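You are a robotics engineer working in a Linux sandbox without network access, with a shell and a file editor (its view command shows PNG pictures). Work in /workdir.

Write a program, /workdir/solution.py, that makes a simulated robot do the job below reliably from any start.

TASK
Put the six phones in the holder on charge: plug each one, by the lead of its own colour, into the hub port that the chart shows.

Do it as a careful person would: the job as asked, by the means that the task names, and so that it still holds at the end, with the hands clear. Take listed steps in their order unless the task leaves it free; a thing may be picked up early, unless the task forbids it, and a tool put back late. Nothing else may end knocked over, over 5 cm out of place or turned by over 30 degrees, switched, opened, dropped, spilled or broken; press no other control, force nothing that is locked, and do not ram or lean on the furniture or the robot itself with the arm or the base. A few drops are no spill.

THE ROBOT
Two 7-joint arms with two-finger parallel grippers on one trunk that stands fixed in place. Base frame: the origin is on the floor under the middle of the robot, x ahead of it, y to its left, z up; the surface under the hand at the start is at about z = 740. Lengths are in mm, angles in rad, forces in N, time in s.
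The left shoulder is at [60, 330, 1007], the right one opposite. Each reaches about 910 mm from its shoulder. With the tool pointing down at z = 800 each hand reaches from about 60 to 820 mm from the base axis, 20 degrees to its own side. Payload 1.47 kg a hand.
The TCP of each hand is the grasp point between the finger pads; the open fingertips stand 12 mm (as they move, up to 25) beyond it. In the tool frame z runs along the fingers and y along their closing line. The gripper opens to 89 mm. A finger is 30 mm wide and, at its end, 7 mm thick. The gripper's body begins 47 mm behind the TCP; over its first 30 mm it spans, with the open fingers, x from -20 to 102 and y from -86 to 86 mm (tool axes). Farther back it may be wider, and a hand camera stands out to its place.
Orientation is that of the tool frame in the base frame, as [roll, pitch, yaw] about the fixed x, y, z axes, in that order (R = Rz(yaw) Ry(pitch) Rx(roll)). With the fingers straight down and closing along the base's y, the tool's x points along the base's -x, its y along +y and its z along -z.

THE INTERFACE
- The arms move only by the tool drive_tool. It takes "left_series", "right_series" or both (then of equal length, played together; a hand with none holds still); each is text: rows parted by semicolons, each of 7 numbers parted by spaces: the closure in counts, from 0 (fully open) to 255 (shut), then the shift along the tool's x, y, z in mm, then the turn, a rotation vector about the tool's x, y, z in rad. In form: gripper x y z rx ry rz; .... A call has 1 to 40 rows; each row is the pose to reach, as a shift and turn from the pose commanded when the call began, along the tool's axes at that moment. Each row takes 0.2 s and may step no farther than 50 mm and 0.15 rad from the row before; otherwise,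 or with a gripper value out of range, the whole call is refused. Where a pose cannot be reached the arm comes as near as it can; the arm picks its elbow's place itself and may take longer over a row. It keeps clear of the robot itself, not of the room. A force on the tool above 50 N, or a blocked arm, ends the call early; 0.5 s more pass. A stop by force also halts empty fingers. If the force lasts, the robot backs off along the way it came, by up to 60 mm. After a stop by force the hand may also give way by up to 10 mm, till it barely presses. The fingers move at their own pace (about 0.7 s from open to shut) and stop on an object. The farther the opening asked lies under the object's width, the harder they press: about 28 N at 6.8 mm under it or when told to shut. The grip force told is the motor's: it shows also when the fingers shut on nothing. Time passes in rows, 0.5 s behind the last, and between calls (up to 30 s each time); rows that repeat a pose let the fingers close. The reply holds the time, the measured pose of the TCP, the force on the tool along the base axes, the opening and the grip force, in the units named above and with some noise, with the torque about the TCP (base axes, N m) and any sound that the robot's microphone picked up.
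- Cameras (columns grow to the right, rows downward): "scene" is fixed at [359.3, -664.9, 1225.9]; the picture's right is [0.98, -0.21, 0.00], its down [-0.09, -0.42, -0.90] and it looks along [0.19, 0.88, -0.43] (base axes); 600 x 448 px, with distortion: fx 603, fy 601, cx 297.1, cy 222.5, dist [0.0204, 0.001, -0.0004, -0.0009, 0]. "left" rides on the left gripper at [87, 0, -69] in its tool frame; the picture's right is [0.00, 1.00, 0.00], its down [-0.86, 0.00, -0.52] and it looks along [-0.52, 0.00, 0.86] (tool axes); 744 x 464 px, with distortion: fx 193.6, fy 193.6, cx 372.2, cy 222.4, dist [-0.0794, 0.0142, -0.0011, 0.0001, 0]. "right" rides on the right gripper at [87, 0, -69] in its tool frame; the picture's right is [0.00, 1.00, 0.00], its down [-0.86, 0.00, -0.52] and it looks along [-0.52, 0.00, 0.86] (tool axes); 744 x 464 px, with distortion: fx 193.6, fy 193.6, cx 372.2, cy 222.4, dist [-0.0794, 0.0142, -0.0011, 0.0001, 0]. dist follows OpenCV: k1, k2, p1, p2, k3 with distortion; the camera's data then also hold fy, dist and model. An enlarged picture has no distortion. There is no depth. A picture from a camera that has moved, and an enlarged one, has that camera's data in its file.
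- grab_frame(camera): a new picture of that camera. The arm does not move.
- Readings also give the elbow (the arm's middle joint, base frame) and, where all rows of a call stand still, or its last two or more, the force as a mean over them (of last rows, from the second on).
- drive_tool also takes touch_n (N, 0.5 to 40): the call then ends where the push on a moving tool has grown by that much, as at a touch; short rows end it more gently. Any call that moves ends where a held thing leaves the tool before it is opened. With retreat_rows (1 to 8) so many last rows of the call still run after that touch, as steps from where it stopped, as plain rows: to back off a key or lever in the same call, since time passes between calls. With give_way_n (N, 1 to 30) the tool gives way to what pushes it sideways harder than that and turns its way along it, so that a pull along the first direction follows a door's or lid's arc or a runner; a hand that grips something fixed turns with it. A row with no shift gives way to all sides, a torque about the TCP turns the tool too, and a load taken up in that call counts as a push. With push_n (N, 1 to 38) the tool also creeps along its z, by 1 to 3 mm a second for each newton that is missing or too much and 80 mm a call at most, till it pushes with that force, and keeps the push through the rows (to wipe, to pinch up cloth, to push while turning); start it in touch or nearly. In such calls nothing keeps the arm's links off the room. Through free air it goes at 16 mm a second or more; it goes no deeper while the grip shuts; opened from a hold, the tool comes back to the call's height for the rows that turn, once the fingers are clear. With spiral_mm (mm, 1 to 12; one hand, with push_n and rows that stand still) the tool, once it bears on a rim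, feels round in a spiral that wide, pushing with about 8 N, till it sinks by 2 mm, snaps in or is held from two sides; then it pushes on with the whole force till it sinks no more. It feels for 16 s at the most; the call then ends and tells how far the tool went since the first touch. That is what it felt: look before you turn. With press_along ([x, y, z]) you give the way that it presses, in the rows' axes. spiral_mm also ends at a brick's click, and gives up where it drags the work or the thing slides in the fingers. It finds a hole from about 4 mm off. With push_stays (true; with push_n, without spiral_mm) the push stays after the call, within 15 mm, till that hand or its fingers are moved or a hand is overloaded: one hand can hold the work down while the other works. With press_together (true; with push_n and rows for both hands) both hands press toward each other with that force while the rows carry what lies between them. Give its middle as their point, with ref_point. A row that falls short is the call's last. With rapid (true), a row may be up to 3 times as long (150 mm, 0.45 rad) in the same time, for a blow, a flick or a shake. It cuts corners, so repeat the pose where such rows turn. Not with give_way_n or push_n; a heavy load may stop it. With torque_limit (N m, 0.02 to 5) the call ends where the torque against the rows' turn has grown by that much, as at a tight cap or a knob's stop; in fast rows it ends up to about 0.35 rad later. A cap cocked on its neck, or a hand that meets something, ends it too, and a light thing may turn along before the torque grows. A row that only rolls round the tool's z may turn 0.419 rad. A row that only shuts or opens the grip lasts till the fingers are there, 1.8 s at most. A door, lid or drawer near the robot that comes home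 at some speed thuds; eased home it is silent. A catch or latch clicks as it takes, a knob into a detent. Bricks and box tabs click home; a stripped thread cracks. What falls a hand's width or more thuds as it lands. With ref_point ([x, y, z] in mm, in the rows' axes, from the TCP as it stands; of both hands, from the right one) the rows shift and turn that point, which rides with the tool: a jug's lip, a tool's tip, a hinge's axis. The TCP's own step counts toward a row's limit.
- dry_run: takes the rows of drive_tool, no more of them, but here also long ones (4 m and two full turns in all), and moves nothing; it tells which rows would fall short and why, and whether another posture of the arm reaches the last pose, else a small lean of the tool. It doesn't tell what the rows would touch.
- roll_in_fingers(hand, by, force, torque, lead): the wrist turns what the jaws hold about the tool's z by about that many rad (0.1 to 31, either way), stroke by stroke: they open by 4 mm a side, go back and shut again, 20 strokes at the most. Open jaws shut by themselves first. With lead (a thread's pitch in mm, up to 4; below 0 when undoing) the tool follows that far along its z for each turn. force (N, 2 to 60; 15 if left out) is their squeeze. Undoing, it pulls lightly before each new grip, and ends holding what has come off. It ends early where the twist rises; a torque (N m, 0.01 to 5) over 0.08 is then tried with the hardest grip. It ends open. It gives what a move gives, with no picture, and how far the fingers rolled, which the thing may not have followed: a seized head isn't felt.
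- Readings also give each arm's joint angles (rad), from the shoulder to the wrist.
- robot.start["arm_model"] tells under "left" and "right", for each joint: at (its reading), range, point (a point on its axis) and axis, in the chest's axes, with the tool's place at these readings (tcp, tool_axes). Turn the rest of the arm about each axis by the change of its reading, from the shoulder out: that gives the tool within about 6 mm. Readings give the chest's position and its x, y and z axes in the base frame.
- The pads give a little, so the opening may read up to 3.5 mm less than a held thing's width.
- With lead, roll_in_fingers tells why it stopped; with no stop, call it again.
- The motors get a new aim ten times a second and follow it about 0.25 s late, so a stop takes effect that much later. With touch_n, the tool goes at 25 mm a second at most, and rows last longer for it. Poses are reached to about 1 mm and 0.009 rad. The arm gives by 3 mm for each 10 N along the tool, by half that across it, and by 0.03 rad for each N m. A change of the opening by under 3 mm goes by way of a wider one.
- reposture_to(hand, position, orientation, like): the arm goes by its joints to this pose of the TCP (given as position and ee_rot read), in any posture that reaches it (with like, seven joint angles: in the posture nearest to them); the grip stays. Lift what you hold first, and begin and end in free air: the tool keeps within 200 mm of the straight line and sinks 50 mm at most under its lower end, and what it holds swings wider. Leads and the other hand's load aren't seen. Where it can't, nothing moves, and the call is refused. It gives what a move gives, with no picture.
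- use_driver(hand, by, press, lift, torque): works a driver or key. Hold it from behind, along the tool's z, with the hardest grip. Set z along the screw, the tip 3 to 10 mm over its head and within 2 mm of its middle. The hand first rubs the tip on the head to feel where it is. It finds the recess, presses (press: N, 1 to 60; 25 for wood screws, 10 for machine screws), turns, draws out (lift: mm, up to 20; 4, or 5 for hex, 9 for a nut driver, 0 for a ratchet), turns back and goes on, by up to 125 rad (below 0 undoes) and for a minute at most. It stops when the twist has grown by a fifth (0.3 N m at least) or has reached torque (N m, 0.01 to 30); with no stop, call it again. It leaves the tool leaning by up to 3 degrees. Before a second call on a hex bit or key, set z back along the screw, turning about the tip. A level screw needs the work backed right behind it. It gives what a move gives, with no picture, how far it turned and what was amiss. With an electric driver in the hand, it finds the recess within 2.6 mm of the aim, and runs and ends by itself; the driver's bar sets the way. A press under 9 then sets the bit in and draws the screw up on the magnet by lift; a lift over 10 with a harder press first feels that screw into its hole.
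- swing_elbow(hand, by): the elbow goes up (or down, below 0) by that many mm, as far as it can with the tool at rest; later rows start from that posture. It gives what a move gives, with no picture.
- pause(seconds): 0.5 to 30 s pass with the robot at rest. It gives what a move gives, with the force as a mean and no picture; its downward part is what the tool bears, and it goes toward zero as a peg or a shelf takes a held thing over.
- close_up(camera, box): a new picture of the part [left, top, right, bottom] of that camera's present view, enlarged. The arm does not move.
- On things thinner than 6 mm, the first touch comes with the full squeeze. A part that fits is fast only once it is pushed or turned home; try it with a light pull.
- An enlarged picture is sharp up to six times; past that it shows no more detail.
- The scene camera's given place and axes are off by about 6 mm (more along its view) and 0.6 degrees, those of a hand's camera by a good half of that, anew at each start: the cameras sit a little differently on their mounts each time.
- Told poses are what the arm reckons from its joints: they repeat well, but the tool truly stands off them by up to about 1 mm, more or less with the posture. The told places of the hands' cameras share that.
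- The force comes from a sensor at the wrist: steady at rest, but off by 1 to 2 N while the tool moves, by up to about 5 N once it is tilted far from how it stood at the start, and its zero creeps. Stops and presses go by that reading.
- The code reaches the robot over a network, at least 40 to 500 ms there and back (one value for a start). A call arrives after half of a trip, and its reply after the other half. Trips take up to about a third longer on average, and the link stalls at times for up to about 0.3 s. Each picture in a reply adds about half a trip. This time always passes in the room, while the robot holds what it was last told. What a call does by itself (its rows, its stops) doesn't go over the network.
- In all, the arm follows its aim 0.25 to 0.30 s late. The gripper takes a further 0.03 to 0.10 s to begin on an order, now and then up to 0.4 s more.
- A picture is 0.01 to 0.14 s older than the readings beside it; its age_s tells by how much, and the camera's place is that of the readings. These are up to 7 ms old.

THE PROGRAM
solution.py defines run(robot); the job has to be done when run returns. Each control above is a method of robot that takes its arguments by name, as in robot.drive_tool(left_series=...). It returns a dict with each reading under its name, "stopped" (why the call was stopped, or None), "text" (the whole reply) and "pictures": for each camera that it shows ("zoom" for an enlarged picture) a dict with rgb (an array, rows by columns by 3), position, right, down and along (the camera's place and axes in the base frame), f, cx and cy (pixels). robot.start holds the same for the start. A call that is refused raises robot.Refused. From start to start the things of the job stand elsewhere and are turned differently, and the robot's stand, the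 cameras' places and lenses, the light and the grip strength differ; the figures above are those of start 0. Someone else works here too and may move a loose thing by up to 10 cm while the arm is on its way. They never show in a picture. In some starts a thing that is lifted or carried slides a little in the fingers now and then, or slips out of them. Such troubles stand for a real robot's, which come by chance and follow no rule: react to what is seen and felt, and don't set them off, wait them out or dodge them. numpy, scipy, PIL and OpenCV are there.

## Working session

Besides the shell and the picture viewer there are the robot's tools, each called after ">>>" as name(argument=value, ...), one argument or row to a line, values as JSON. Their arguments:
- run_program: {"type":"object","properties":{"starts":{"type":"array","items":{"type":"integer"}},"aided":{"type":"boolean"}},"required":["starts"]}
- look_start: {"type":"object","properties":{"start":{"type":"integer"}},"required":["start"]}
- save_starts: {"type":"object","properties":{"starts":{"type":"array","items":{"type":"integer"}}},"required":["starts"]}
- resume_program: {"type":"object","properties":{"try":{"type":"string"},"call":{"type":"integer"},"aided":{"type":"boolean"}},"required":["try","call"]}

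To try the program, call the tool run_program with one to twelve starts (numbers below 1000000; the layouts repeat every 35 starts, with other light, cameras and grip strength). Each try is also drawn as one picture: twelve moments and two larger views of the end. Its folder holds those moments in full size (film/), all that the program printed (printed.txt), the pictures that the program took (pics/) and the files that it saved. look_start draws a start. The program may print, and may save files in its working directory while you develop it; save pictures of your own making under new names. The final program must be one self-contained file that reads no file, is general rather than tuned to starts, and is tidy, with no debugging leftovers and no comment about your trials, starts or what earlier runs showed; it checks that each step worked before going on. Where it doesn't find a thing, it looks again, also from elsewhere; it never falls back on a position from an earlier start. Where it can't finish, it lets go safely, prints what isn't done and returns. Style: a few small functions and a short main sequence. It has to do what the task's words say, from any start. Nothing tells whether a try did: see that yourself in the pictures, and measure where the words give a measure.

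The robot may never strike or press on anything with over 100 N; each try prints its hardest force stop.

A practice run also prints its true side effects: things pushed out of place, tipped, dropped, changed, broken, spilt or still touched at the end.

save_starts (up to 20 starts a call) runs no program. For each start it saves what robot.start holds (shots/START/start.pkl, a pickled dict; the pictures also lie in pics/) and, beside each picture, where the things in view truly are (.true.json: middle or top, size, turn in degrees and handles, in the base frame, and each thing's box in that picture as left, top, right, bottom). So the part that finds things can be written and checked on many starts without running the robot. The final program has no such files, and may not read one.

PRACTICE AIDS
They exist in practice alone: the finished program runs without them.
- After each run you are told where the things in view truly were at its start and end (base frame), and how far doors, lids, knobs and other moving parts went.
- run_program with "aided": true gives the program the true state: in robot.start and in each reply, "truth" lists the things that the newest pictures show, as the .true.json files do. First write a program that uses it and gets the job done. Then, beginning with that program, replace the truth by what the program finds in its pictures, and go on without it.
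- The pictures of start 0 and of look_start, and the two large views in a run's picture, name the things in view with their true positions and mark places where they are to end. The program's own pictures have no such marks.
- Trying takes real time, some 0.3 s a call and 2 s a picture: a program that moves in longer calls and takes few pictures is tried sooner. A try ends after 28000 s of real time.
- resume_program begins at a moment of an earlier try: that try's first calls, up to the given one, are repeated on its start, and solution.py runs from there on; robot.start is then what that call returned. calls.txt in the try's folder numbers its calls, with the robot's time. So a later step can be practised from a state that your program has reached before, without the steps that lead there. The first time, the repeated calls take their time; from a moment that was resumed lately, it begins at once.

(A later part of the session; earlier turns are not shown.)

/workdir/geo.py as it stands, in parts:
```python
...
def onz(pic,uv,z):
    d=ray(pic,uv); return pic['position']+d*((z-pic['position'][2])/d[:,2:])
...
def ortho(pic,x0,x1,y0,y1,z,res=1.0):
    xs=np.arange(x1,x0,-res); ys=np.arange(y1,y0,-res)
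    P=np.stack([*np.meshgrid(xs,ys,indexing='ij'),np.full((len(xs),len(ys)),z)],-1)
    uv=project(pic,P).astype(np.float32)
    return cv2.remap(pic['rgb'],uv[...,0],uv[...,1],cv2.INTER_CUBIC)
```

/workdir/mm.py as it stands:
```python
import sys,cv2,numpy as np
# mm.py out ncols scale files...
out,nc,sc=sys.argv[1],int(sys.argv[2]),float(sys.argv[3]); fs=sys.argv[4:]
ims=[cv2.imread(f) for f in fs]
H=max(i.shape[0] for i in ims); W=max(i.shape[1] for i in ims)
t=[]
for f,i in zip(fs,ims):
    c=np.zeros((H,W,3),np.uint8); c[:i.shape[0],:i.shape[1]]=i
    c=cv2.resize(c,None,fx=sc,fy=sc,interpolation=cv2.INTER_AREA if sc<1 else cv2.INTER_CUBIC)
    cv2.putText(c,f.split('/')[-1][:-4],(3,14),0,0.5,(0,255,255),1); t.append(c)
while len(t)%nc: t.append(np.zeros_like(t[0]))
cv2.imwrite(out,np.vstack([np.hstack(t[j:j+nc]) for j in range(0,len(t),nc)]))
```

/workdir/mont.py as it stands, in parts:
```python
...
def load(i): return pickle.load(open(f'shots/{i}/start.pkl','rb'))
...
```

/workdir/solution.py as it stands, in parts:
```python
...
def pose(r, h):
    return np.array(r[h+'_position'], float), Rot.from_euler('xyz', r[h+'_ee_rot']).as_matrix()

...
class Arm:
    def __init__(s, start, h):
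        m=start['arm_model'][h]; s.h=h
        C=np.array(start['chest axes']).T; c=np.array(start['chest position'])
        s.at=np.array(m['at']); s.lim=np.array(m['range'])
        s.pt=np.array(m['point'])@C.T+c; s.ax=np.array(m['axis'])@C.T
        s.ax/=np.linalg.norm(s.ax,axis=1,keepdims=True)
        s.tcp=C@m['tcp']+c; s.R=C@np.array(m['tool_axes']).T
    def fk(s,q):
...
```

>>> run_program(
  starts=[0],
  aided=true,
)

```text
start 0: the program ran to its end; ended at 21 s after 22 calls; force stops 0; side effects: ch white lead a is still touched; picture: runs/006_start0/film.png
truly, at the start (base frame, mm): red charging lead middle [612.0, 402.0, 743.0]; red wide plug middle [728.0, 427.0, 744.0], turned -86.0 degrees; red small plug middle [730.0, 391.0, 744.0], turned -86.0 degrees; blue charging lead middle [477.0, 390.0, 742.0]; blue wide plug middle [598.0, 386.0, 744.0], turned -101.0 degrees; blue small plug middle [594.0, 350.0, 745.0], turned -101.0 degrees; green charging lead middle [501.0, 265.0, 742.0]; green wide plug middle [615.0, 301.0, 744.0], turned -81.0 degrees; green small plug middle [621.0, 266.0, 744.0], turned -81.0 degrees; yellow charging lead middle [564.0, -6.0, 742.0]; yellow wide plug middle [643.0, 87.0, 744.0], turned -68.0 degrees; yellow small plug middle [656.0, 54.0, 744.0], turned -68.0 degrees; white charging lead middle [507.0, -99.0, 742.0]; white wide plug middle [627.0, -98.0, 744.0], turned -98.0 degrees; white small plug middle [625.0, -134.0, 745.0], turned -98.0 degrees; purple charging lead middle [579.0, -159.0, 742.0]
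truly, at the end (base frame, mm): red charging lead middle [612.0, 402.0, 743.0]; red wide plug middle [728.0, 427.0, 744.0], turned -86.0 degrees; red small plug middle [730.0, 391.0, 744.0], turned -86.0 degrees; blue charging lead middle [477.0, 390.0, 742.0]; blue wide plug middle [598.0, 386.0, 744.0], turned -101.0 degrees; blue small plug middle [594.0, 350.0, 745.0], turned -101.0 degrees; green charging lead middle [501.0, 265.0, 742.0]; green wide plug middle [615.0, 301.0, 744.0], turned -81.0 degrees; green small plug middle [621.0, 266.0, 744.0], turned -81.0 degrees; yellow charging lead middle [564.0, -6.0, 742.0]; yellow wide plug middle [643.0, 87.0, 744.0], turned -68.0 degrees; yellow small plug middle [656.0, 54.0, 744.0], turned -68.0 degrees; white charging lead middle [535.0, 28.0, 775.0]; white wide plug middle [544.0, 42.0, 814.0], turned 91.0 degrees; white small plug middle [632.0, -104.0, 745.0], turned -139.0 degrees; purple charging lead middle [579.0, -159.0, 742.0]
43.0], 'corners': [[532.0, 418.0, 745.0], [536.0, 376.0, 744.0], [712.0, 390.0, 744.0], [707.0, 426.0, 744.0]], 'top_z': 746.0}
{'name': 'red wide plug', 'centre': [728.0, 427.0, 744.0], 'size': [16.0, 9.0, 46.0], 'yaw': -86.0, 'tilt': 90, 'foot_top_z': [740.0, 749.0]}
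{'name': 'red small plug', 'centre': [730.0, 391.0, 744.0], 'size': [13.0, 8.0, 42.0], 'yaw': -86.0, 'tilt': 90, 'foot_top_z': [740.0, 748.0]}
{'name': 'blue charging lead', 'centre': [477.0, 390.0, 742.0], 'corners': [[391.0, 392.0, 742.0], [572.0, 354.0, 745.0], [577.0, 390.0, 744.0], [401.0, 425.0, 742.0]], 'top_z': 745.0}
{'name': 'blue wide plug', 'centre': [598.0, 386.0, 744.0], 'size': [16.0, 9.0, 46.0], 'yaw': -101.0, 'tilt': 90, 'foot_top_z': [740.0, 749.0]}
{'name': 'blue small plug', 'centre': [594.0, 350.0, 745.0], 'size': [10.0, 10.0, 49.0], 'yaw': -101.0, 'tilt': 90, 'foot_top_z': [740.0, 750.0]}
{'name': 'green charging lead', 'centre': [501.0, 265.0, 742.0], 'corners': [[416.0, 267.0, 742.0], [422.0, 239.0, 742.0], [603.0, 263.0, 744.0], [595.0, 298.0, 744.0]], 'top_z': 744.0}
{'name': 'green wide plug', 'centre': [615.0, 301.0, 744.0], 'size': [16.0, 9.0, 46.0], 'yaw': -81.0, 'tilt': 90, 'foot_top_z': [740.0, 749.0]}
{'name': 'green small plug', 'centre': [621.0, 266.0, 744.0], 'size': [13.0, 8.0, 42.0], 'yaw': -81.0, 'tilt': 90, 'foot_top_z': [740.0, 748.0]}
{'name': 'yellow charging lead', 'centre': [564.0, -6.0, 742.0], 'corners': [[500.0, -56.0, 742.0], [517.0, -75.0, 742.0], [639.0, 47.0, 744.0], [624.0, 79.0, 744.0]], 'top_z': 744.0}
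{'name': 'yellow wide plug', 'centre': [643.0, 87.0, 744.0], 'size': [16.0, 9.0, 46.0], 'yaw': -68.0, 'tilt': 90, 'foot_top_z': [740.0, 749.0]}
{'name': 'yellow small plug', 'centre': [656.0, 54.0, 744.0], 'size': [13.0, 8.0, 42.0], 'yaw': -68.0, 'tilt': 90, 'foot_top_z': [740.0, 748.0]}
{'name': 'white charging lead', 'centre': [535.0, 28.0, 775.0], 'corners': [[476.0, 64.0, 746.0], [617.0, -87.0, 745.0], [617.0, -87.0, 745.0], [539.0, 85.0, 823.0]], 'top_z': 859.0}
{'name': 'white wide plug', 'centre': [545.0, 42.0, 814.0], 'size': [16.0, 9.0, 46.0], 'yaw': 91.0, 'tilt': 1, 'foot_top_z': [791.0, 837.0]}
{'name': 'white small plug', 'centre': [632.0, -104.0, 745.0], 'size': [10.0, 10.0, 49.0], 'yaw': -139.0, 'tilt': 90, 'foot_top_z': [738.0, 752.0]}
{'name': 'purple charging lead', 'centre': [579.0, -159.0, 742.0], 'corners': [[500.0, -145.0, 742.0], [499.0, -177.0, 742.0], [674.0, -177.0, 744.0], [680.0, -142.0, 744.0]], 'top_z': 744.0}
```

```bash
cd /workdir; R=runs/006_start0; python3 mm.py tmp/a.png 3 0.85 $R/p0z.png $R/p1z.png $R/p2z.png $R/s1.png $R/s2.png $R/s3.png $R/s4.png $R/s5.png $R/p3.png $R/p3z.png; grep -E '^go|^touch|^tip|^\[|allow|right_grip' $R/printed.txt | cut -c1-200
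```

```text
go left 3 t 1.2 p [ 400.5  450.5 1080.6] err [0.5 0.5 0.6] [-0.006 -0.002 -0.006] F [-0.1, 0.0, -0.3] w 88.7 stop None [] rt 1.1
go right 8 t 3.6 p [622.1 -97.6 786.8] err [-0.3 -0.3 -0.5] [-0.001 -0.004  0.003] F [-0.2, -0.4, 0.1] w 27.5 stop None [] rt 1.7
go right 7 t 6.1 p [622.1 -97.1 768.3] err [-0.3  0.2  6. ] [-0.001 -0.004  0.003] F [0.7, 0.0, 0.3] w 27.5 stop stopped in row 7 (right hand): the force on the tool changed by as much as was asked; t
touch [-0.27312141  0.24973462  0.96311029]
go right 2 t 7.1 p [622.2 -97.  769. ] err [ 0.1  0.1 -0.3] [-0.003  0.005 -0.005] F [0.3, -0.2, 0.0] w 27.5 stop None [] rt 1.5
go right 3 t 8.3 p [622.1 -96.9 769. ] err [ 0.   0.2 -0.3] [ 0.004  0.    -0.002] F [-0.1, 0.2, -0.4] w 16.0 stop None [] rt 1.9
right_grip_force: 27.5
right joints allow a turn about the tool's z of: [6.283, -1.222]
go right 2 t 10.5 p [622.  -97.1 829.3] err [-0.1  0.   0. ] [-0.003  0.003  0.002] F [0.3, -0.4, -0.4] w 16.0 stop None [] rt 3.4
tip in tool [-23.1832975   -0.20929307  33.54384678]
[0.265, 0.487, 0.171, 1.887, -0.454, 0.562, -2.236] t: 10.5
right_grip_force: 28.3
right joints allow a turn about the tool's z of: [6.283, -1.047]
go right 3 t 12.8 p [572.9 -67.9 900. ] err [ 0.8 -0.8  0.7] [ 0.002 -0.004  0.002] F [0.0, -0.1, -0.6] w 16.0 stop None [] rt 3.3
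go right 12 t 16.1 p [552.6 -36.6 899.1] err [ 0.5  0.5 -0.2] [ 0.005 -0.003 -0.006] F [0.2, -0.1, -0.4] w 16.0 stop None [] rt 5.7
[0.524, 0.272, 0.072, 1.974, -0.342, 0.695, -0.593]
go right 13 t 19.5 p [518.7  41.3 887.9] err [-1.  -0.5 -0.1] [-0.003  0.001  0.002] F [0.5, -0.6, 0.1] w 16.0 stop None [] rt 6.2
[1.208, 0.379, -0.29, 2.178, -1.911, 0.89, 2.599]
go right 2 t 20.6 p [520.1  42.3 818.3] err [0.4 0.5 0.3] [-0.005  0.003  0.003] F [0.0, -0.4, -0.1] w 16.0 stop None [] rt 2.9
```

View /workdir/tmp/a.png

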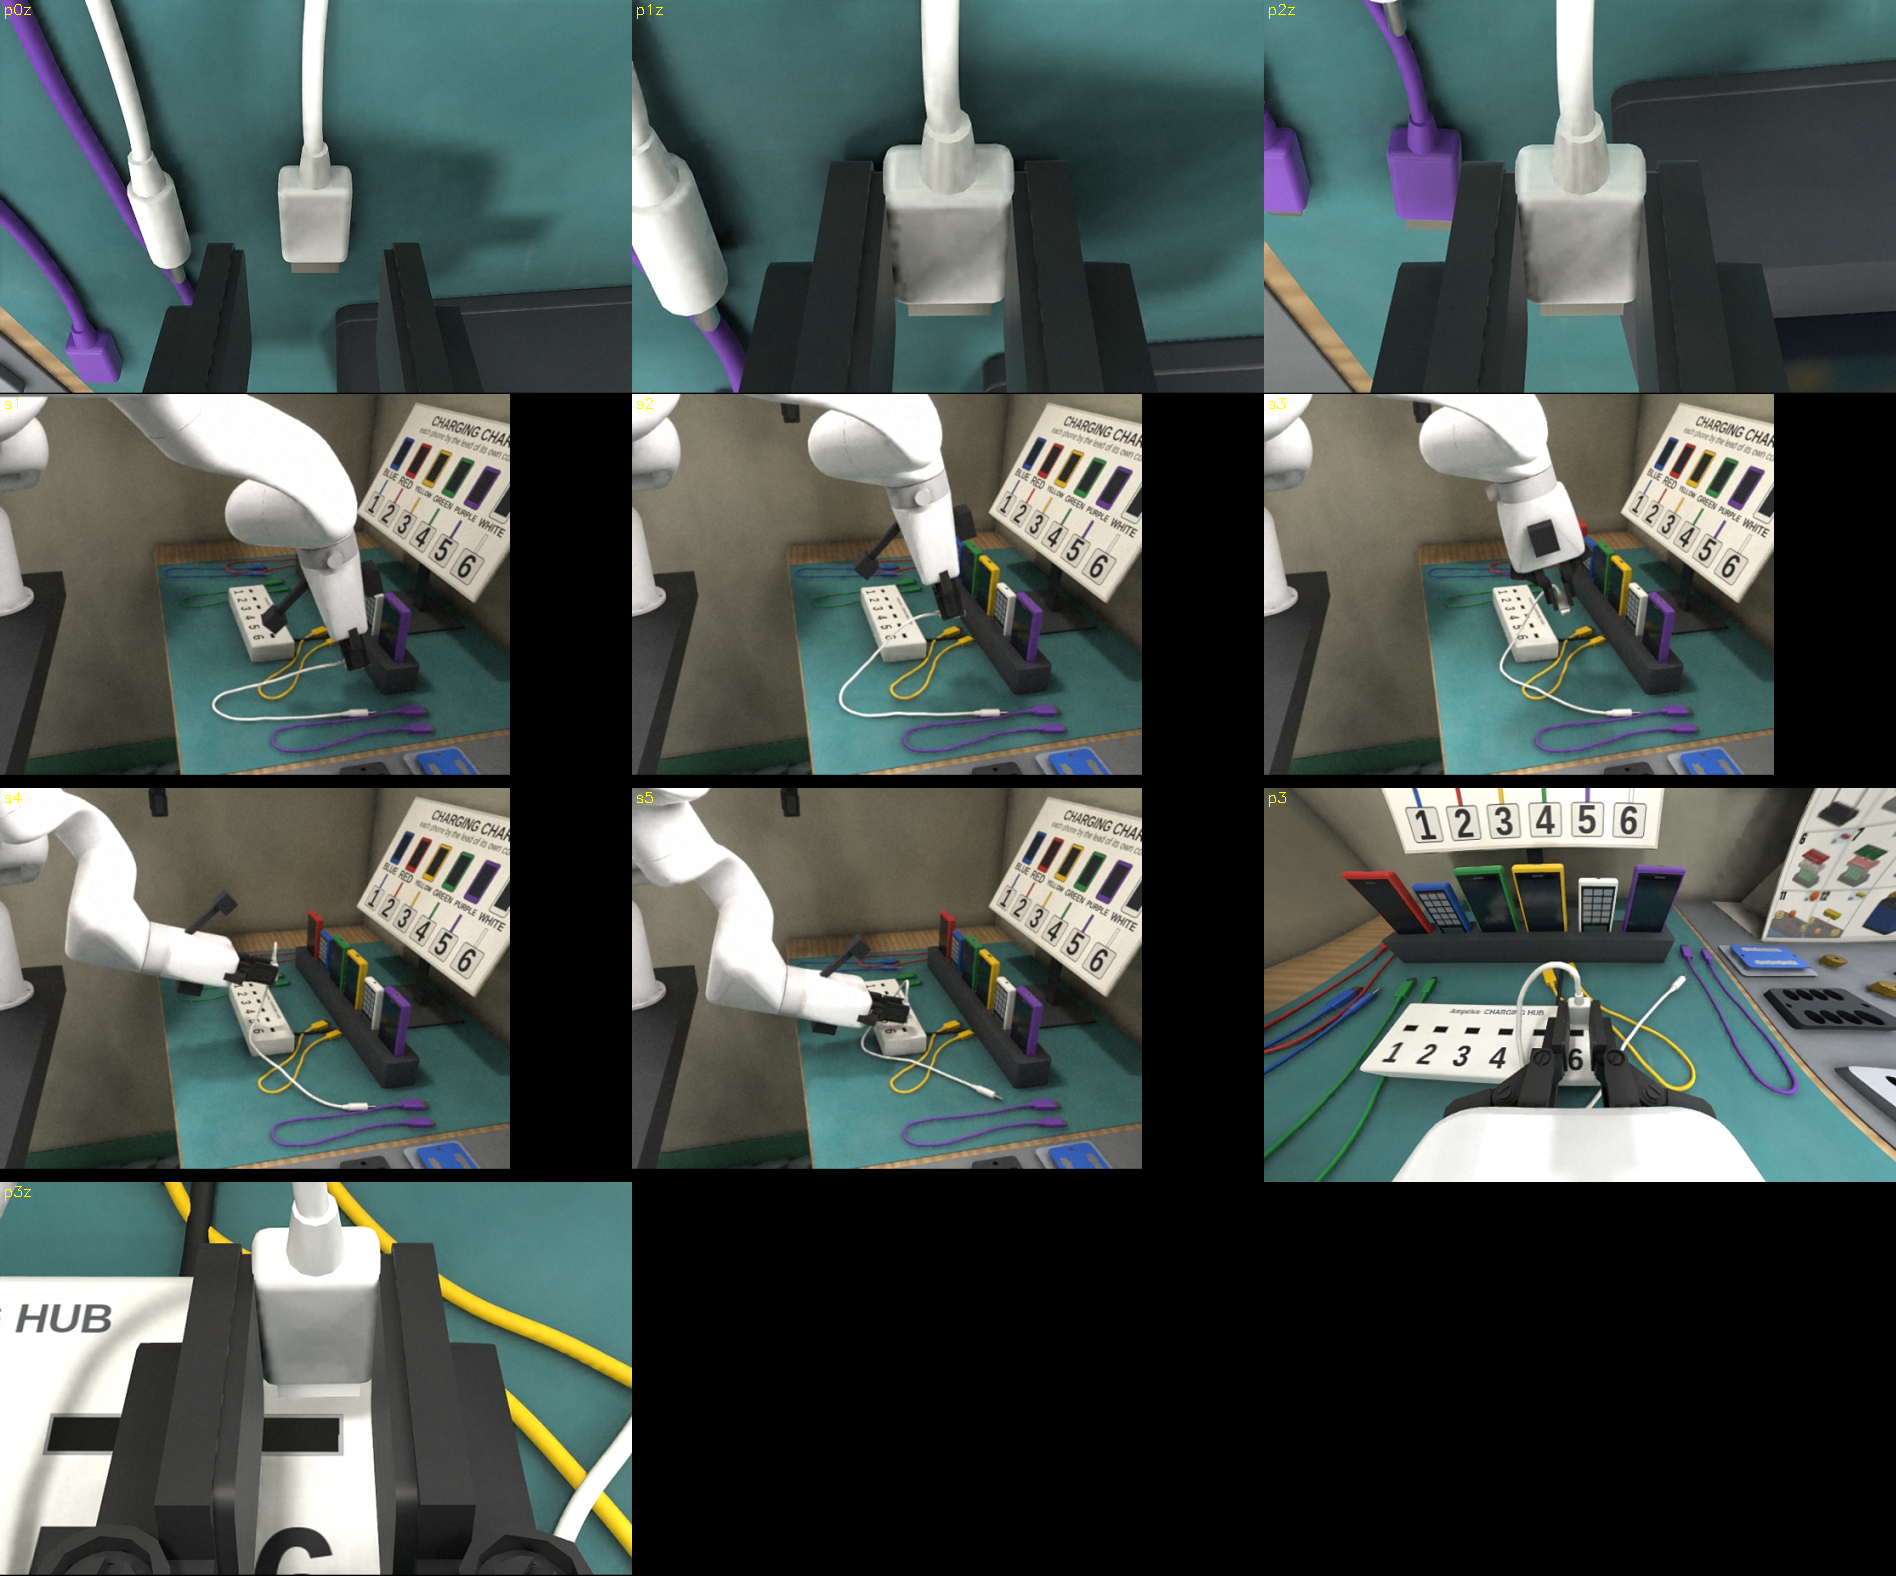

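```bash
cd /workdir
python3 - <<'E'
from geo import *
st=pickle.load(open('shots/0/start.pkl','rb'))['pictures']
print('table corners',onz(st['left'],[[487,137],[472,215],[428,137],[420,260],[125,147]],740).round())
print('floor wall',onz(st['left'],[[428,130],[436,20]],0).round())
print('scene: platform',onz(st['scene'],[[76,208],[38,430],[182,180],[215,445]],740).round())
print('wall/table back',onz(st['scene'],[[425,162],[598,290]],740).round())
for i in range(0,35,3):
    s=pickle.load(open(f'shots/{i}/start.pkl','rb'))
    print(i,s['left_position'],s['left_joint angles'],s['right_position'],s['right_joint angles'])
E
```

```text
table corners [[ 367.  577.  740.]
 [ 547.  591.  740.]
 [ 369.  456.  740.]
 [ 693.  479.  740.]
 [ 373. -203.  740.]]
floor wall [[422. 649.   0.]
 [-44. 630.   0.]]
scene: platform [[ 168.  478.  740.]
 [ 192. -124.  740.]
 [ 376.  585.  740.]
 [ 376. -187.  740.]]
wall/table back [[939. 580. 740.]
 [966.  -3. 740.]]
0 [406.0, 346.0, 1082.4] [-1.752, -1.21, 0.826, 2.04, 0.852, 1.99, 2.185] [505.2, -23.1, 1060.3] [0.311, 0.229, 0.344, 1.504, -0.079, 1.422, -2.484]
3 [382.4, 260.5, 1092.0] [-0.023, -0.508, 0.173, 2.149, 0.084, 1.494, -3.018] [437.7, -150.9, 995.4] [1.457, -0.328, -0.911, 2.155, -0.276, 1.204, -2.47]
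6 [406.0, 221.9, 1045.5] [0.096, -0.401, 0.171, 2.204, 0.068, 1.335, -2.904] [434.0, -161.6, 995.0] [1.45, -0.375, -0.909, 2.178, -0.314, 1.216, -2.452]
9 [401.2, 309.3, 1053.4] [0.347, -0.483, -0.227, 2.238, -0.106, 1.377, -2.974] [447.5, -117.5, 1017.6] [0.634, -0.12, -0.126, 2.026, -0.016, 1.234, -2.627]
12 [430.8, 316.3, 1040.3] [-0.974, -0.572, 0.792, 2.176, 0.401, 1.403, 2.803] [460.0, -51.1, 1011.5] [0.513, 0.035, 0.098, 1.871, -0.003, 1.236, -2.529]
15 [381.7, 261.3, 1084.5] [0.403, -0.51, -0.143, 2.176, -0.07, 1.473, -2.857] [457.4, -69.7, 1035.4] [0.489, -0.014, 0.091, 1.861, 0.002, 1.297, -2.564]
18 [542.0, 291.4, 1028.0] [0.04, 0.016, 0.04, 1.847, -0.002, 1.279, -3.06] [448.0, -116.0, 1030.4] [0.634, -0.122, -0.122, 1.99, -0.016, 1.272, -2.625]
21 [443.4, 301.2, 1064.3] [1.95, 0.66, -2.217, 2.054, 0.513, 1.532, 2.74] [445.8, -123.3, 1008.2] [0.735, -0.134, -0.23, 2.065, -0.031, 1.206, -2.623]
24 [453.0, 282.3, 1012.6] [0.583, -0.3, -0.412, 2.189, -0.126, 1.232, -2.909] [387.6, -52.6, 1089.2] [0.637, -0.164, 0.059, 1.868, 0.01, 1.44, -2.449]
27 [463.4, 264.8, 1025.2] [0.606, -0.257, -0.4, 2.119, -0.103, 1.262, -2.892] [448.7, -113.2, 1010.2] [0.628, -0.106, -0.113, 2.033, -0.014, 1.215, -2.623]
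30 [451.1, 320.3, 1032.4] [0.838, -0.396, -0.689, 2.147, -0.255, 1.316, -2.885] [461.7, -30.7, 1032.2] [0.49, 0.075, 0.155, 1.765, -0.012, 1.302, -2.492]
33 [496.8, 331.9, 999.0] [-0.634, -0.157, 0.593, 2.087, 0.094, 1.185, 3.06] [444.4, -129.4, 1034.9] [0.958, -0.171, -0.44, 2.011, -0.075, 1.286, -2.597]
```

```bash
cd /workdir; python3 - <<'E'
from geo import *
ims=[]
for i in range(35):
    s=pickle.load(open(f'shots/{i}/start.pkl','rb'))
    o=ortho(s['pictures']['right'],300,800,-380,520,776,2.5)
    cv2.putText(o,str(i),(3,20),0,0.7,(255,255,0),2)
    ims.append(o)
m=np.vstack([np.hstack(ims[j*5:j*5+5]) for j in range(7)])
cv2.imwrite('tmp/a.png',m[...,::-1])
E
```

```text
(no output)
```

View /workdir/tmp/a.png

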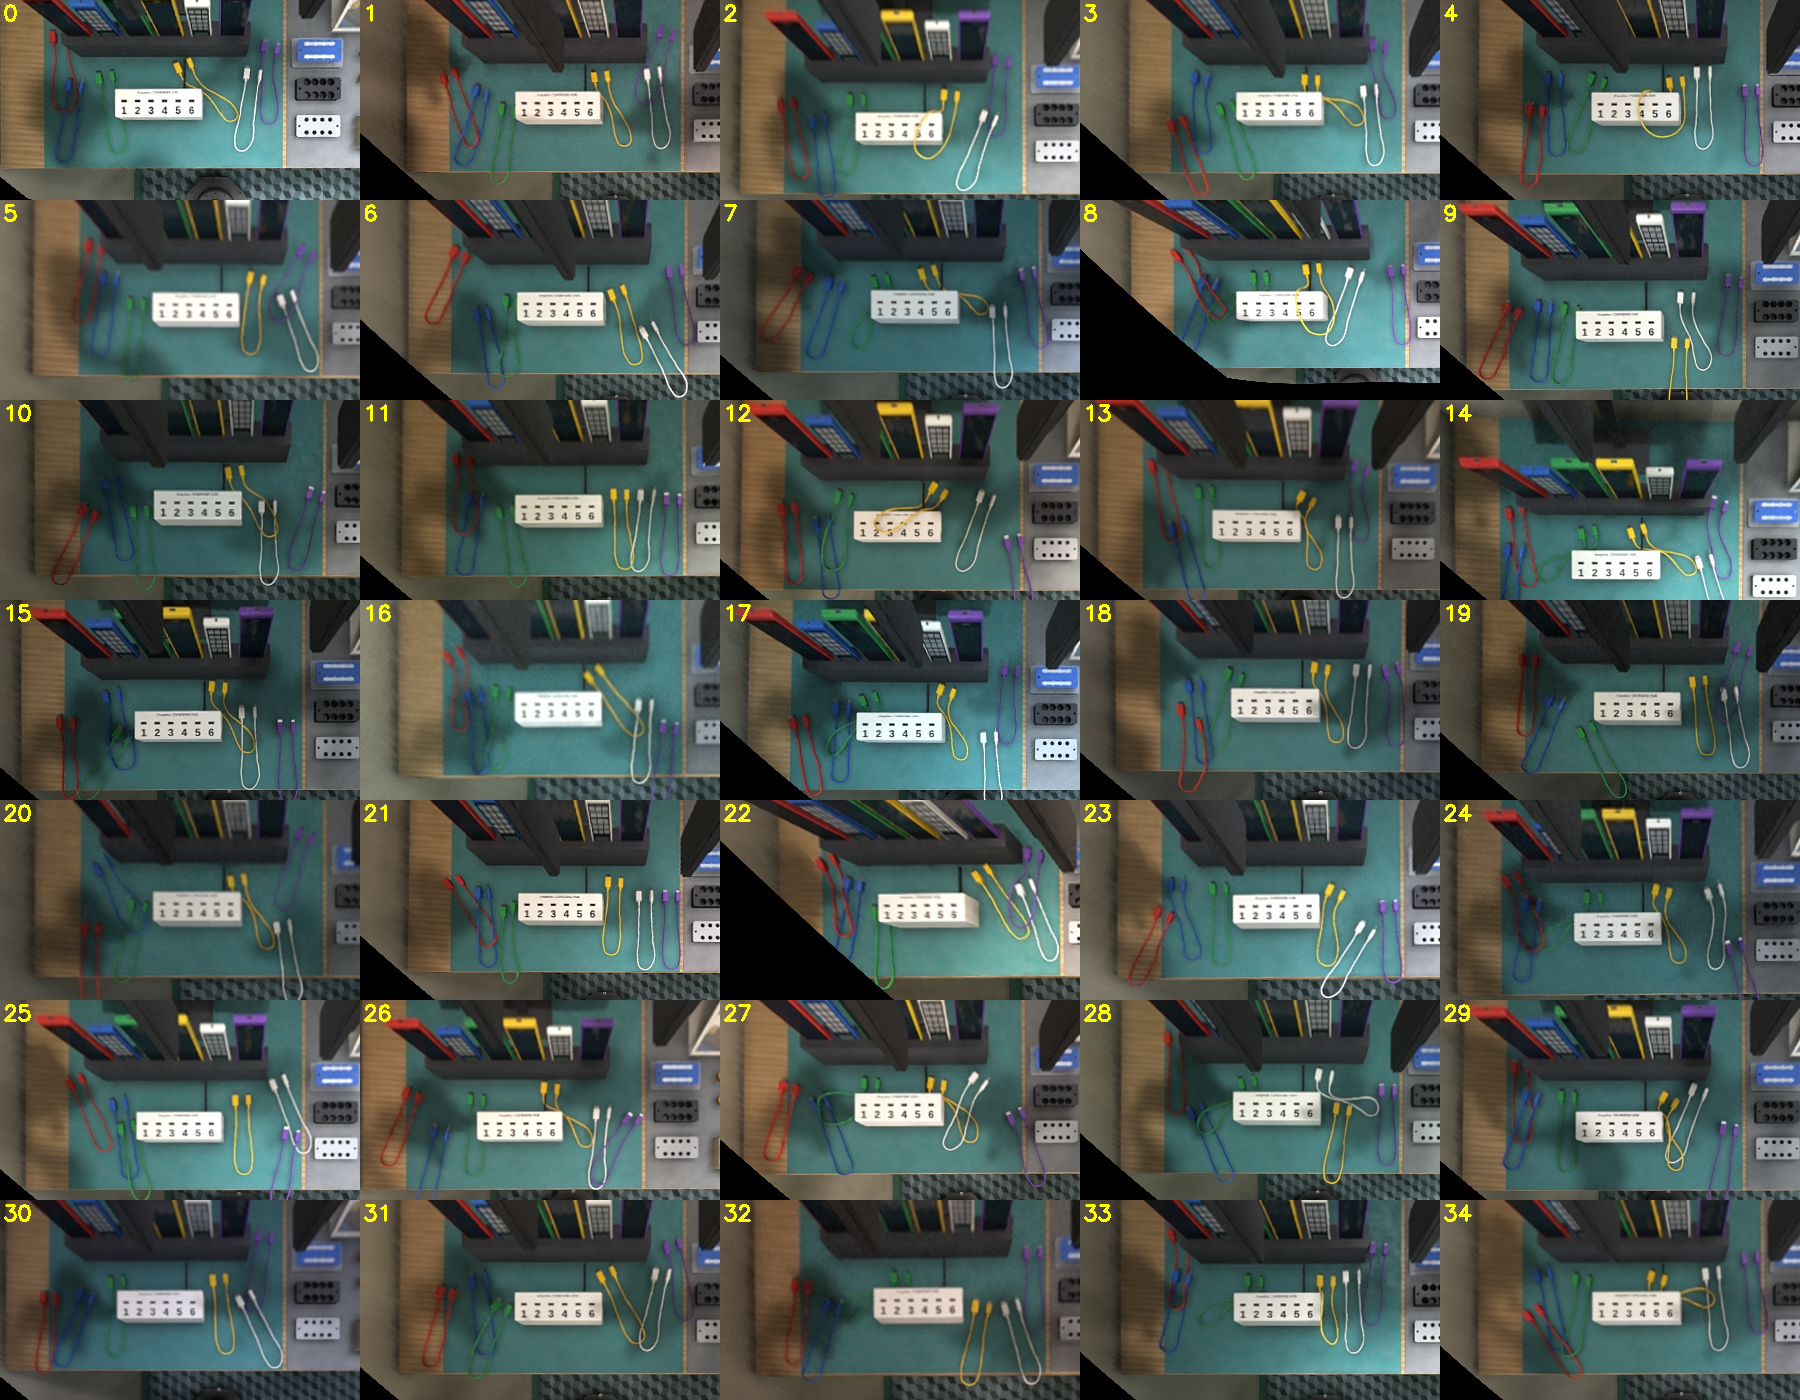

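```bash
cd /workdir; mkdir -p src; cat > src/a_head.py <<'E'
import itertools

import cv2
import numpy as np
from scipy.optimize import least_squares, linear_sum_assignment, minimize
from scipy.spatial.transform import Rotation as Rot

X, Y, Z = np.eye(3)
TABLE = 740.0


def unit(v):
    return np.asarray(v, float) / np.linalg.norm(v)


def turn(vector):
    return Rot.from_rotvec(vector).as_matrix()


def frame(z, x):
    """The rotation with this z axis whose x axis lies nearest to x."""
    z = unit(z)
    x = unit(x - z * np.dot(x, z))
    return np.column_stack([x, np.cross(z, x), z])


E
cat > src/b_arm.py <<'E'
class Chain:
    """Kinematics of one arm."""

    def __init__(self, start, side):
        model = start["arm_model"][side]
        chest, origin = np.array(start["chest axes"]).T, np.array(start["chest position"])
        self.zero, self.range = np.array(model["at"]), np.array(model["range"])
        self.points = np.array(model["point"]) @ chest.T + origin
        self.axes = np.array([unit(chest @ a) for a in model["axis"]])
        self.tcp, self.tool = chest @ model["tcp"] + origin, chest @ np.array(model["tool_axes"]).T

    def forward(self, q):
        R, t, points, axes = np.eye(3), np.zeros(3), [], []
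        for point, axis, step in zip(self.points, self.axes, turn(self.axes * (q - self.zero)[:, None])):
            points.append(R @ point + t)
            axes.append(R @ axis)
            t, R = t + R @ (point - step @ point), R @ step
        return R @ self.tcp + t, R @ self.tool, np.array(points), np.array(axes)

    def inverse(self, p, R, seed):
        """Joints near the seed and clear of their limits for a pose, and how far they miss it."""
        q, low, high = seed.copy(), self.range[:, 0] + 0.3, self.range[:, 1] - 0.3
        stay = np.array([1, 1, 4, 1, 1, 1, 1.0])
        for _ in range(50):
            at, tool, points, axes = self.forward(q)
            miss = np.r_[p - at, 300 * Rot.from_matrix(R @ tool.T).as_rotvec()]
            J = np.vstack([np.cross(axes, at - points).T, 300 * axes.T])
            over = np.clip(q, low, high) - q
            H = J.T @ J + np.diag(stay + 400 * (over != 0) + 30)
            step = np.linalg.solve(H, J.T @ miss + stay * (seed - q) + 400 * over)
            q = q + step * min(1, 0.5 / np.abs(step).max())
            if np.abs(step).max() < 1e-3:
                break
        return q, np.linalg.norm(miss)

    def strain(self, q):
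        """How awkward a posture is: near a limit, wrist straight, elbow or wrist low or far out."""
        points = self.forward(q)[2]
        room = np.minimum(q - self.range[:, 0], self.range[:, 1] - q)
        shortfalls = [*(6 * (0.45 - room)), 8 * (0.45 - abs(q[5])), (1080 - points[3, 2]) / 50,
                      (abs(points[3, 1]) - 400) / 25, (TABLE + 110 - points[5, 2]) / 15]
        return np.sum(np.maximum(shortfalls, 0) ** 2) + 0.3 * q[2] ** 2

    def postures(self, p, R):
        """All distinct postures that reach a pose."""
        wrist = p - 247 * R[:, 2] - self.points[0]
        heading = np.arctan2(wrist[1], wrist[0]) * self.axes[0, 2]
        found = []
        for q5, q6 in ((0, 1), (0, -0.7), (1.7, 0.9), (-1.7, 0.9)):
            seed = np.array([heading, 0.2, 0, 1.9, q5, q6, 0])
            _, tool, _, axes = self.forward(seed)
            roll = np.arctan2(np.cross(tool[:, 0], R[:, 0]) @ axes[6], tool[:, 0] @ R[:, 0])
            for seed[6] in [roll] + [roll - 2 * np.pi * np.sign(roll)] * int(abs(roll) > 2.3):
                q, miss = self.inverse(p, R, seed)
                legal = (q > self.range[:, 0] + 0.1).all() and (q < self.range[:, 1] - 0.1).all()
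                if miss < 1.5 and legal and all(np.abs(q - other).max() > 0.3 for other in found):
                    found.append(q)
        return found

    def steps(self, q0, q1, depth=3):
        """Postures from q0 to q1 between which the fingertips stay near the straight line."""
        ends = (self.forward(q0)[0] + self.forward(q1)[0]) / 2
        q = (q0 + q1) / 2
        if depth == 0 or (np.linalg.norm(self.forward(q)[0] - ends) < 25 and np.abs(q1 - q0).max() < 2.5):
            return [q1]
        for _ in range(6):
            at, _, points, axes = self.forward(q)
            J = np.cross(axes[:4], at - points[:4]).T
            q[:4] += J.T @ np.linalg.solve(J @ J.T + 2000 * np.eye(3), ends - at)
        q = np.clip(q, self.range[:, 0] + 0.1, self.range[:, 1] - 0.1)
        return self.steps(q0, q, depth - 1) + self.steps(q, q1, depth - 1)


class Hand:
    """One arm with its gripper and camera."""

    def __init__(self, robot, side):
        self.robot, self.side, self.chain = robot, side, Chain(robot.start, side)
        self.closure, self.mount = 0, np.zeros(6)
        self.read(robot.start)

    def read(self, reply):
        get = lambda name: np.array(reply[f"{self.side}_{name}"], float)
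        self.p, self.R = get("position"), Rot.from_euler("xyz", get("ee_rot")).as_matrix()
        self.q, self.force, self.width = get("joint angles"), get("force"), float(get("width"))
        self.stopped = reply["stopped"]
        self.reply = reply #DEV

    def move(self, p, R=None, opening=None, step=40.0, rest=0, **options):
        """A straight move of the TCP, after which `rest` rows stand still."""
        if opening is not None:
            self.closure = int(np.clip(round(255 * (1 - opening / 88.7)), 0, 255))
        shift = self.R.T @ (p - self.p)
        spin = Rot.from_matrix(self.R.T @ (self.R if R is None else R)).as_rotvec()
        count = int(min(40 - rest, max(np.linalg.norm(shift) / step, np.linalg.norm(spin) / 0.14) + 1))
        shares = [*np.linspace(0, 1, count + 1)[1:], *[1] * rest]
        rows = [f"{self.closure} " + " ".join(f"{v:.4f}" for v in s * np.r_[shift, spin]) for s in shares]
        self.read(self.robot.drive_tool(**{f"{self.side}_series": "; ".join(rows)}, **options))
        log('move', self, p, R, options) #DEV

    def travel(self, p, R, then=None):
        """A move through free air into the best posture for a pose (and for the pose that follows)."""
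        options = self.chain.postures(p, R)
        if not options:
            return False
        cost = lambda q: self.chain.strain(q) + 0.15 * np.abs(q - self.q).sum()
        for q in self.chain.steps(self.q, min(options, key=cost)):
            at, tool = self.chain.forward(q)[:2]
            self.read(self.robot.reposture_to(hand=self.side, position=at.tolist(), like=q.tolist(),
                                              orientation=Rot.from_matrix(tool).as_euler("xyz").tolist()))
            log('repo', self, at, tool, np.round(q - self.q, 2)) #DEV
        return True

    def look(self, points=None, margin=8):
        """A picture: the whole view, or an enlargement that holds the given points."""
        if points is None:
            return View(self.robot.grab_frame(camera=self.side)["pictures"][self.side], self)
        lens = self.robot.start["pictures"][self.side]
        pixels = View(lens, self, riding=True).project(points)
        size = np.array(np.shape(lens["rgb"])[1::-1], float)
        half = size * np.clip(np.max((np.ptp(pixels, axis=0) / 2 + margin) / size), 1 / 12, 1 / 2)
        middle = np.clip((pixels.min(0) + pixels.max(0)) / 2, half, size - half)
        box = [int(round(v)) for v in (*(middle - half), *(middle + half))]
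        return View(self.robot.close_up(camera=self.side, box=box)["pictures"]["zoom"], self)


E
cat > src/c_view.py <<'E'
class View:
    """A picture of a hand's camera, placed with the correction of that camera's mount."""

    def __init__(self, picture, hand, riding=False):
        self.rgb = np.asarray(picture["rgb"])
        self.focal = np.array([picture["f"], picture.get("fy", picture["f"])])
        self.centre = np.array([picture["cx"], picture["cy"]])
        self.dist = np.array(picture.get("dist", np.zeros(5)), float)
        self.told = np.array(picture["position"]), np.column_stack([picture[k] for k in ("right", "down", "along")])
        if riding:
            start = hand.robot.start
            back = hand.R @ Rot.from_euler("xyz", start[f"{hand.side}_ee_rot"]).as_matrix().T
            self.told = hand.p + back @ (self.told[0] - start[f"{hand.side}_position"]), back @ self.told[1]
        self.place(hand.mount)
        self.tool = hand.p.copy(), hand.R.copy() #DEV

    def place(self, mount):
        self.eye, self.axes = self.told[0] + self.told[1] @ mount[:3], self.told[1] @ turn(mount[3:])
        return self

    def project(self, points):
        local = (np.asarray(points, float) - self.eye) @ self.axes
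        xy = local[..., :2] / np.maximum(local[..., 2:], 1)
        r2 = np.minimum((xy ** 2).sum(-1, keepdims=True), 9)
        k1, k2, p1, p2, _ = self.dist
        xy = xy * (1 + k1 * r2 + k2 * r2 ** 2 + 2 * (xy @ [p2, p1])[..., None]) + r2 * [p2, p1]
        return xy * self.focal + self.centre

    def rays(self, pixels):
        xy = (np.asarray(pixels, float).reshape(-1, 2) - self.centre) / self.focal
        xy = cv2.undistortPoints(xy[:, None], np.eye(3), self.dist)[:, 0]
        rays = np.c_[xy, np.ones(len(xy))] @ self.axes.T
        return rays / np.linalg.norm(rays, axis=1, keepdims=True)

    def at_height(self, pixels, z):
        rays = self.rays(pixels)
        return self.eye + rays * (z - self.eye[2]) / rays[:, 2:]

    def sample(self, points, image=None):
        uv = self.project(points).astype(np.float32)
        return cv2.remap(self.rgb if image is None else image, uv[..., 0], uv[..., 1], cv2.INTER_LINEAR)


def sheet(middle, half_height, half_width, step, up=X, left=Y):
    """A grid of points in a plane, laid out like a picture of it."""
    rows = np.arange(half_height, -half_height - step / 2, -step)[:, None, None]
    columns = np.arange(half_width, -half_width - step / 2, -step)[None, :, None]
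    return middle + rows * up + columns * left


E
cat > src/dev.py <<'E'
import pickle, time
_T0 = time.time()
def log(kind, h, p, R, extra=''):
    e = '' if R is None else np.round(Rot.from_matrix(h.R.T @ R).as_rotvec(), 3)
    print(f"{kind} {h.side[0]} t={h.reply['t']} rt={time.time()-_T0:.0f} p={h.p} err={np.round(h.p - p, 1)} {e} F={h.force} w={h.width} q={np.round(h.q,2)} {extra}", (h.stopped or '')[:160])
def dump(name, v, **kw):
    d = dict(v.__dict__); ok, d['rgb'] = cv2.imencode('.png', v.rgb[..., ::-1]); d.update(kw)
    pickle.dump(d, open(name + '.pkl', 'wb'))


E
cat > src/d_hub.py <<'E'
def grey(rgb):
    return rgb.astype(np.float32).min(-1)


def find_hub(view):
    """Rough middle of the hub's row of ports, and how well it matches."""
    grid = sheet(np.array([560, 60, TABLE + 36]), 240, 400, 2.0)
    image = grey(view.sample(grid))
    model = sheet(np.zeros(3), 56, 124, 2.0)
    x, y = model[..., 0], model[..., 1]
    pattern = ((x > -40) & (x < 30) & (abs(y) < 106)).astype(np.float32)
    pattern[(abs(x) < 4) & (abs(y) < 94) & (abs(y % 34 - 17) < 7)] = -1
    match = cv2.matchTemplate(image, pattern, cv2.TM_CCOEFF_NORMED)
    _, score, _, (column, row) = cv2.minMaxLoc(match)
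    return grid[row + len(model) // 2, column + model.shape[1] // 2], score


E
cat > ex.py <<'E'
TH=np.radians(17)
def grip_frame(a,n,th=TH):
    return frame(a*np.sin(th)-n*np.cos(th), -a*np.cos(th)-n*np.sin(th))
CAM=np.array([87,0,-69.])
def aim(eye,target,flip=True):
    along=unit(target-eye); up=unit(X-along*(along@X)) if flip else unit(-X+along*(along@X))
    R=frame(0.857*along+0.516*up, 0.857*up-0.516*along)
    return eye-R@CAM, R
def run(robot):
    H={s:Hand(robot,s) for s in ('left','right')}
    truth={t['name']:t for t in robot.start['truth']}
    pickle.dump(truth,open('truth.pkl','wb'))
    park=lambda h: h.travel(np.array([330,400*(1 if h.side=='left' else -1),980.]),frame([.52,0,-.86],X))
    park(H['left'])
    hub=None
    for s in ('right','left'):
        h=H[s]; sg=1 if s=='left' else -1
        if hub is None:
            h.travel(*aim(np.array([480,0,1040.]),np.array([480,0,740.])))
            v=h.look(); hub,score=find_hub(v); print('hub',hub,score); dump('over',v)
        row=hub+np.array([[-40,110,0],[-40,-110,0],[10,110,0],[10,-110,0]])
        for k,(eye,tg,flip) in enumerate([([-60,sg*70,200],[-60,sg*70,0],True),([-110,sg*20,190],[30,sg*20,0],True)]):
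            h.travel(*aim(hub+eye,hub+tg,flip)); dump(f'{s}_hub{k}',h.look(row),hub=hub)
        if s=='right':
            dump('front',h.look(),hub=hub)
        for k,dy in enumerate((sg*10,sg*110)):
            h.travel(*aim(hub+[100,dy,290],hub+[130,dy,0]))
            dump(f'{s}_ph{k}',h.look(hub+np.array([[160,sg*220,100],[160,-sg*40,100]])),hub=hub)
        dump(f'{s}_phfull',h.look(),hub=hub)
        for k,(dx,dy) in enumerate(((-50,sg*230),(30,sg*130))):
            h.travel(*aim(hub+[dx,dy,250],hub+[dx,dy,0]))
            dump(f'{s}_table{k}',h.look(hub+np.array([[-120,dy+200,-32],[220,dy+200,-32],[-120,dy-200,-32],[220,dy-200,-32]]),0),hub=hub)
        h.travel(hub+[-10,sg*60,130],grip_frame(X,Z,0.1)); dump(f'{s}_hub2',h.look(row),hub=hub)
        for c in (('red','blue','green') if s=='left' else ('yellow','white')):
            for kind in ('wide','small'):
                t=truth[f'{c} {kind} plug']; yaw=np.radians(t['yaw']+90); a=np.array([np.cos(yaw),np.sin(yaw),0]); C=np.array(t['centre'])
                R=grip_frame(a,Z); p=C-a*12-R@[15,0,24.]+Z*55
                h.move(np.array([*h.p[:2],920]))
                if not h.travel(np.array([*p[:2],920]),R): print('UNREACH'); continue
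                h.move(p,R,opening=40)
                dump(f'pre_{c}_{kind}',h.look([C+a*35,C-a*35]),truth=t,hub=hub)
        h.move(np.array([*h.p[:2],930]),opening=89)
        park(h)
E
cat > mk.sh <<'E'
#!/bin/bash
cd /workdir; cat src/a_head.py src/dev.py src/[b-y]_*.py $1 > solution.py
E
chmod +x mk.sh; ./mk.sh ex.py; python3 - <<'E'
import pickle,time
from solution import *
class Rb: pass
for i in range(35):
    rb=Rb(); rb.start=pickle.load(open(f'shots/{i}/start.pkl','rb'))
    h=Hand(rb,'right'); v=View(rb.start['pictures']['right'],h)
    print(i,*find_hub(v),end=' | ')
rb.start=pickle.load(open(f'shots/0/start.pkl','rb'))
np.set_printoptions(precision=2,suppress=True,linewidth=150)
for s in ('left','right'):
    h=Hand(rb,s); sg=1 if s=='left' else -1
    for n,p,R in [('pick',[600,sg*330,770],grip_frame(X,Z)),('hub',[520,sg*120,820],grip_frame(-Z,-X)),('hub',[430,-sg*60,820],grip_frame(-Z,-X)),('ph',[680,sg*300,920],grip_frame(-Z,-X)),('ph',[680,sg*-120,920],grip_frame(-Z,-X))]:
        t=time.time(); o=h.chain.postures(np.array(p,float),R); print(s,n,p,'%.2fs'%(time.time()-t))
        for q in o: print('   ',q,'%.2f'%h.chain.strain(q),h.chain.forward(q)[2][[3,5]].round().tolist())
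E
```

```text
0 [548. 126. 776.] 0.8377763628959656 | 1 [542.  28. 776.] 0.801226794719696 | 2 [490.  76. 776.] 0.8230643272399902 | 3 [540.  24. 776.] 0.8243116140365601 | 4 [540.  34. 776.] 0.7880557775497437 | 5 [538.  32. 776.] 0.7913745045661926 | 6 [540.  22. 776.] 0.7930702567100525 | 7 [544.  36. 776.] 0.8149832487106323 | 8 [542.  24. 776.] 0.8285958766937256 | 9 [494.  76. 776.] 0.8417518138885498 | 10 [544.  28. 776.] 0.7616068720817566 | 11 [534.  26. 776.] 0.807401716709137 | 12 [492.  80. 776.] 0.7611750364303589 | 13 [494.  82. 776.] 0.8057949542999268 | 14 [394.  82. 776.] 0.8453326225280762 | 15 [494.  78. 776.] 0.840752363204956 | 16 [540.  26. 776.] 0.7368597388267517 | 17 [490.  74. 776.] 0.8624887466430664 | 18 [548.  34. 776.] 0.7784113883972168 | 19 [540.  30. 776.] 0.8302947282791138 | 20 [540.  30. 776.] 0.7801146507263184 | 21 [538.  20. 776.] 0.84527587890625 | 22 [536.  18. 776.] 0.7910217642784119 | 23 [534.  32. 776.] 0.8008671998977661 | 24 [488.  78. 776.] 0.8069901466369629 | 25 [492.  74. 776.] 0.8584936857223511 | 26 [492. 122. 776.] 0.8714041709899902 | 27 [538.  78. 776.] 0.7523449659347534 | 28 [540.  30. 776.] 0.7776597142219543 | 29 [492.  74. 776.] 0.8225364685058594 | 30 [544. 122. 776.] 0.8381315469741821 | 31 [540.  26. 776.] 0.7954092025756836 | 32 [550.  26. 776.] 0.7229687571525574 | 33 [538.  30. 776.] 0.8130664825439453 | 34 [540.  32. 776.] 0.750478208065033 | left pick [600, 330, 770] 0.02s
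    [ 0.36  0.46 -0.31  2.21  0.5   0.22  2.76] 4.25 [[228.0, 284.0, 1248.0], [460.0, 302.0, 985.0]]
    [-0.36  0.46  0.31  2.21 -0.51  0.22 -2.76] 4.24 [[228.0, 376.0, 1248.0], [460.0, 358.0, 985.0]]
left hub [520, 120, 820] 0.01s
    [-0.    0.39  0.64  2.56 -2.45  1.2   2.78] 1.23 [[210.0, 298.0, 1262.0], [305.0, 147.0, 960.0]]
    [ 0.84  0.82 -0.05  2.45  0.77 -1.34  0.11] 4.61 [[229.0, 146.0, 1169.0], [262.0, 129.0, 820.0]]
    [ 2.23  1.8  -1.16  2.32  2.78  0.23 -0.8 ] 16.48 [[-73.0, 78.0, 920.0], [269.0, 65.0, 842.0]]
left hub [430, -60, 820] 0.02s
    [ 1.24  0.49 -0.08  2.24 -1.81  1.11  2.73] 0.59 [[123.0, 158.0, 1241.0], [214.0, -30.0, 959.0]]
    [ 1.28  0.94  0.03  1.96  1.37 -1.24 -0.25] 3.61 [[136.0, 73.0, 1136.0], [172.0, -78.0, 822.0]]
left ph [680, 300, 920] 0.02s
    [ 0.12  0.55 -0.04  2.32  0.09 -1.01 -0.01] 0.00 [[257.0, 308.0, 1229.0], [422.0, 300.0, 919.0]]
    [ 1.46  1.44 -1.46  2.23  2.84  0.75 -1.5 ] 3.32 [[144.0, 46.0, 1040.0], [442.0, 224.0, 987.0]]
    [-1.22  0.88  1.32  2.23 -2.84  0.75  2.09] 30.62 [[188.0, 532.0, 1184.0], [455.0, 366.0, 1029.0]]
left ph [680, -120, 920] 0.02s
    [ 0.87  0.76 -0.13  1.47 -1.79  0.71  2.24] 0.01 [[220.0, 152.0, 1184.0], [458.0, -60.0, 1037.0]]
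    [ 0.89  1.37  0.21  0.53  1.49 -0.95 -1.38] 1.76 [[238.0, 91.0, 1014.0], [439.0, -194.0, 979.0]]
right pick [600, -330, 770] 0.02s
    [-0.36  0.45  0.31  2.21 -0.51  0.22 -2.76] 4.24 [[228.0, -376.0, 1248.0], [460.0, -358.0, 985.0]]
    [ 0.36  0.45 -0.31  2.21  0.51  0.22  2.76] 4.24 [[228.0, -284.0, 1248.0], [460.0, -302.0, 985.0]]
right hub [520, -120, 820] 0.01s
    [-0.    0.39  0.64  2.56 -2.45  1.2   2.78] 1.23 [[210.0, -299.0, 1262.0], [305.0, -147.0, 960.0]]
    [ 0.84  0.82 -0.04  2.45  0.77 -1.34  0.11] 4.59 [[229.0, -146.0, 1169.0], [262.0, -129.0, 820.0]]
    [ 2.23  1.8  -1.16  2.32  2.78  0.23 -0.8 ] 16.42 [[-74.0, -79.0, 920.0], [268.0, -65.0, 842.0]]
right hub [430, 60, 820] 0.02s
    [ 1.24  0.49 -0.08  2.24 -1.81  1.11  2.73] 0.59 [[123.0, -158.0, 1241.0], [214.0, 30.0, 959.0]]
    [ 1.28  0.94  0.03  1.96  1.37 -1.24 -0.25] 3.58 [[136.0, -73.0, 1136.0], [172.0, 79.0, 822.0]]
right ph [680, -300, 920] 0.02s
    [ 0.12  0.55 -0.04  2.32  0.09 -1.01 -0.01] 0.00 [[257.0, -308.0, 1229.0], [422.0, -300.0, 920.0]]
    [ 1.46  1.44 -1.46  2.23  2.84  0.75 -1.49] 3.31 [[144.0, -47.0, 1040.0], [442.0, -224.0, 987.0]]
    [-1.22  0.88  1.32  2.23 -2.84  0.75  2.09] 30.61 [[188.0, -532.0, 1184.0], [455.0, -366.0, 1029.0]]
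right ph [680, 120, 920] 0.02s
    [ 0.87  0.76 -0.13  1.47 -1.79  0.71  2.24] 0.01 [[220.0, -152.0, 1184.0], [458.0, 60.0, 1037.0]]
    [ 0.89  1.37  0.21  0.53  1.5  -0.95 -1.39] 1.76 [[238.0, -92.0, 1014.0], [439.0, 194.0, 979.0]]
```

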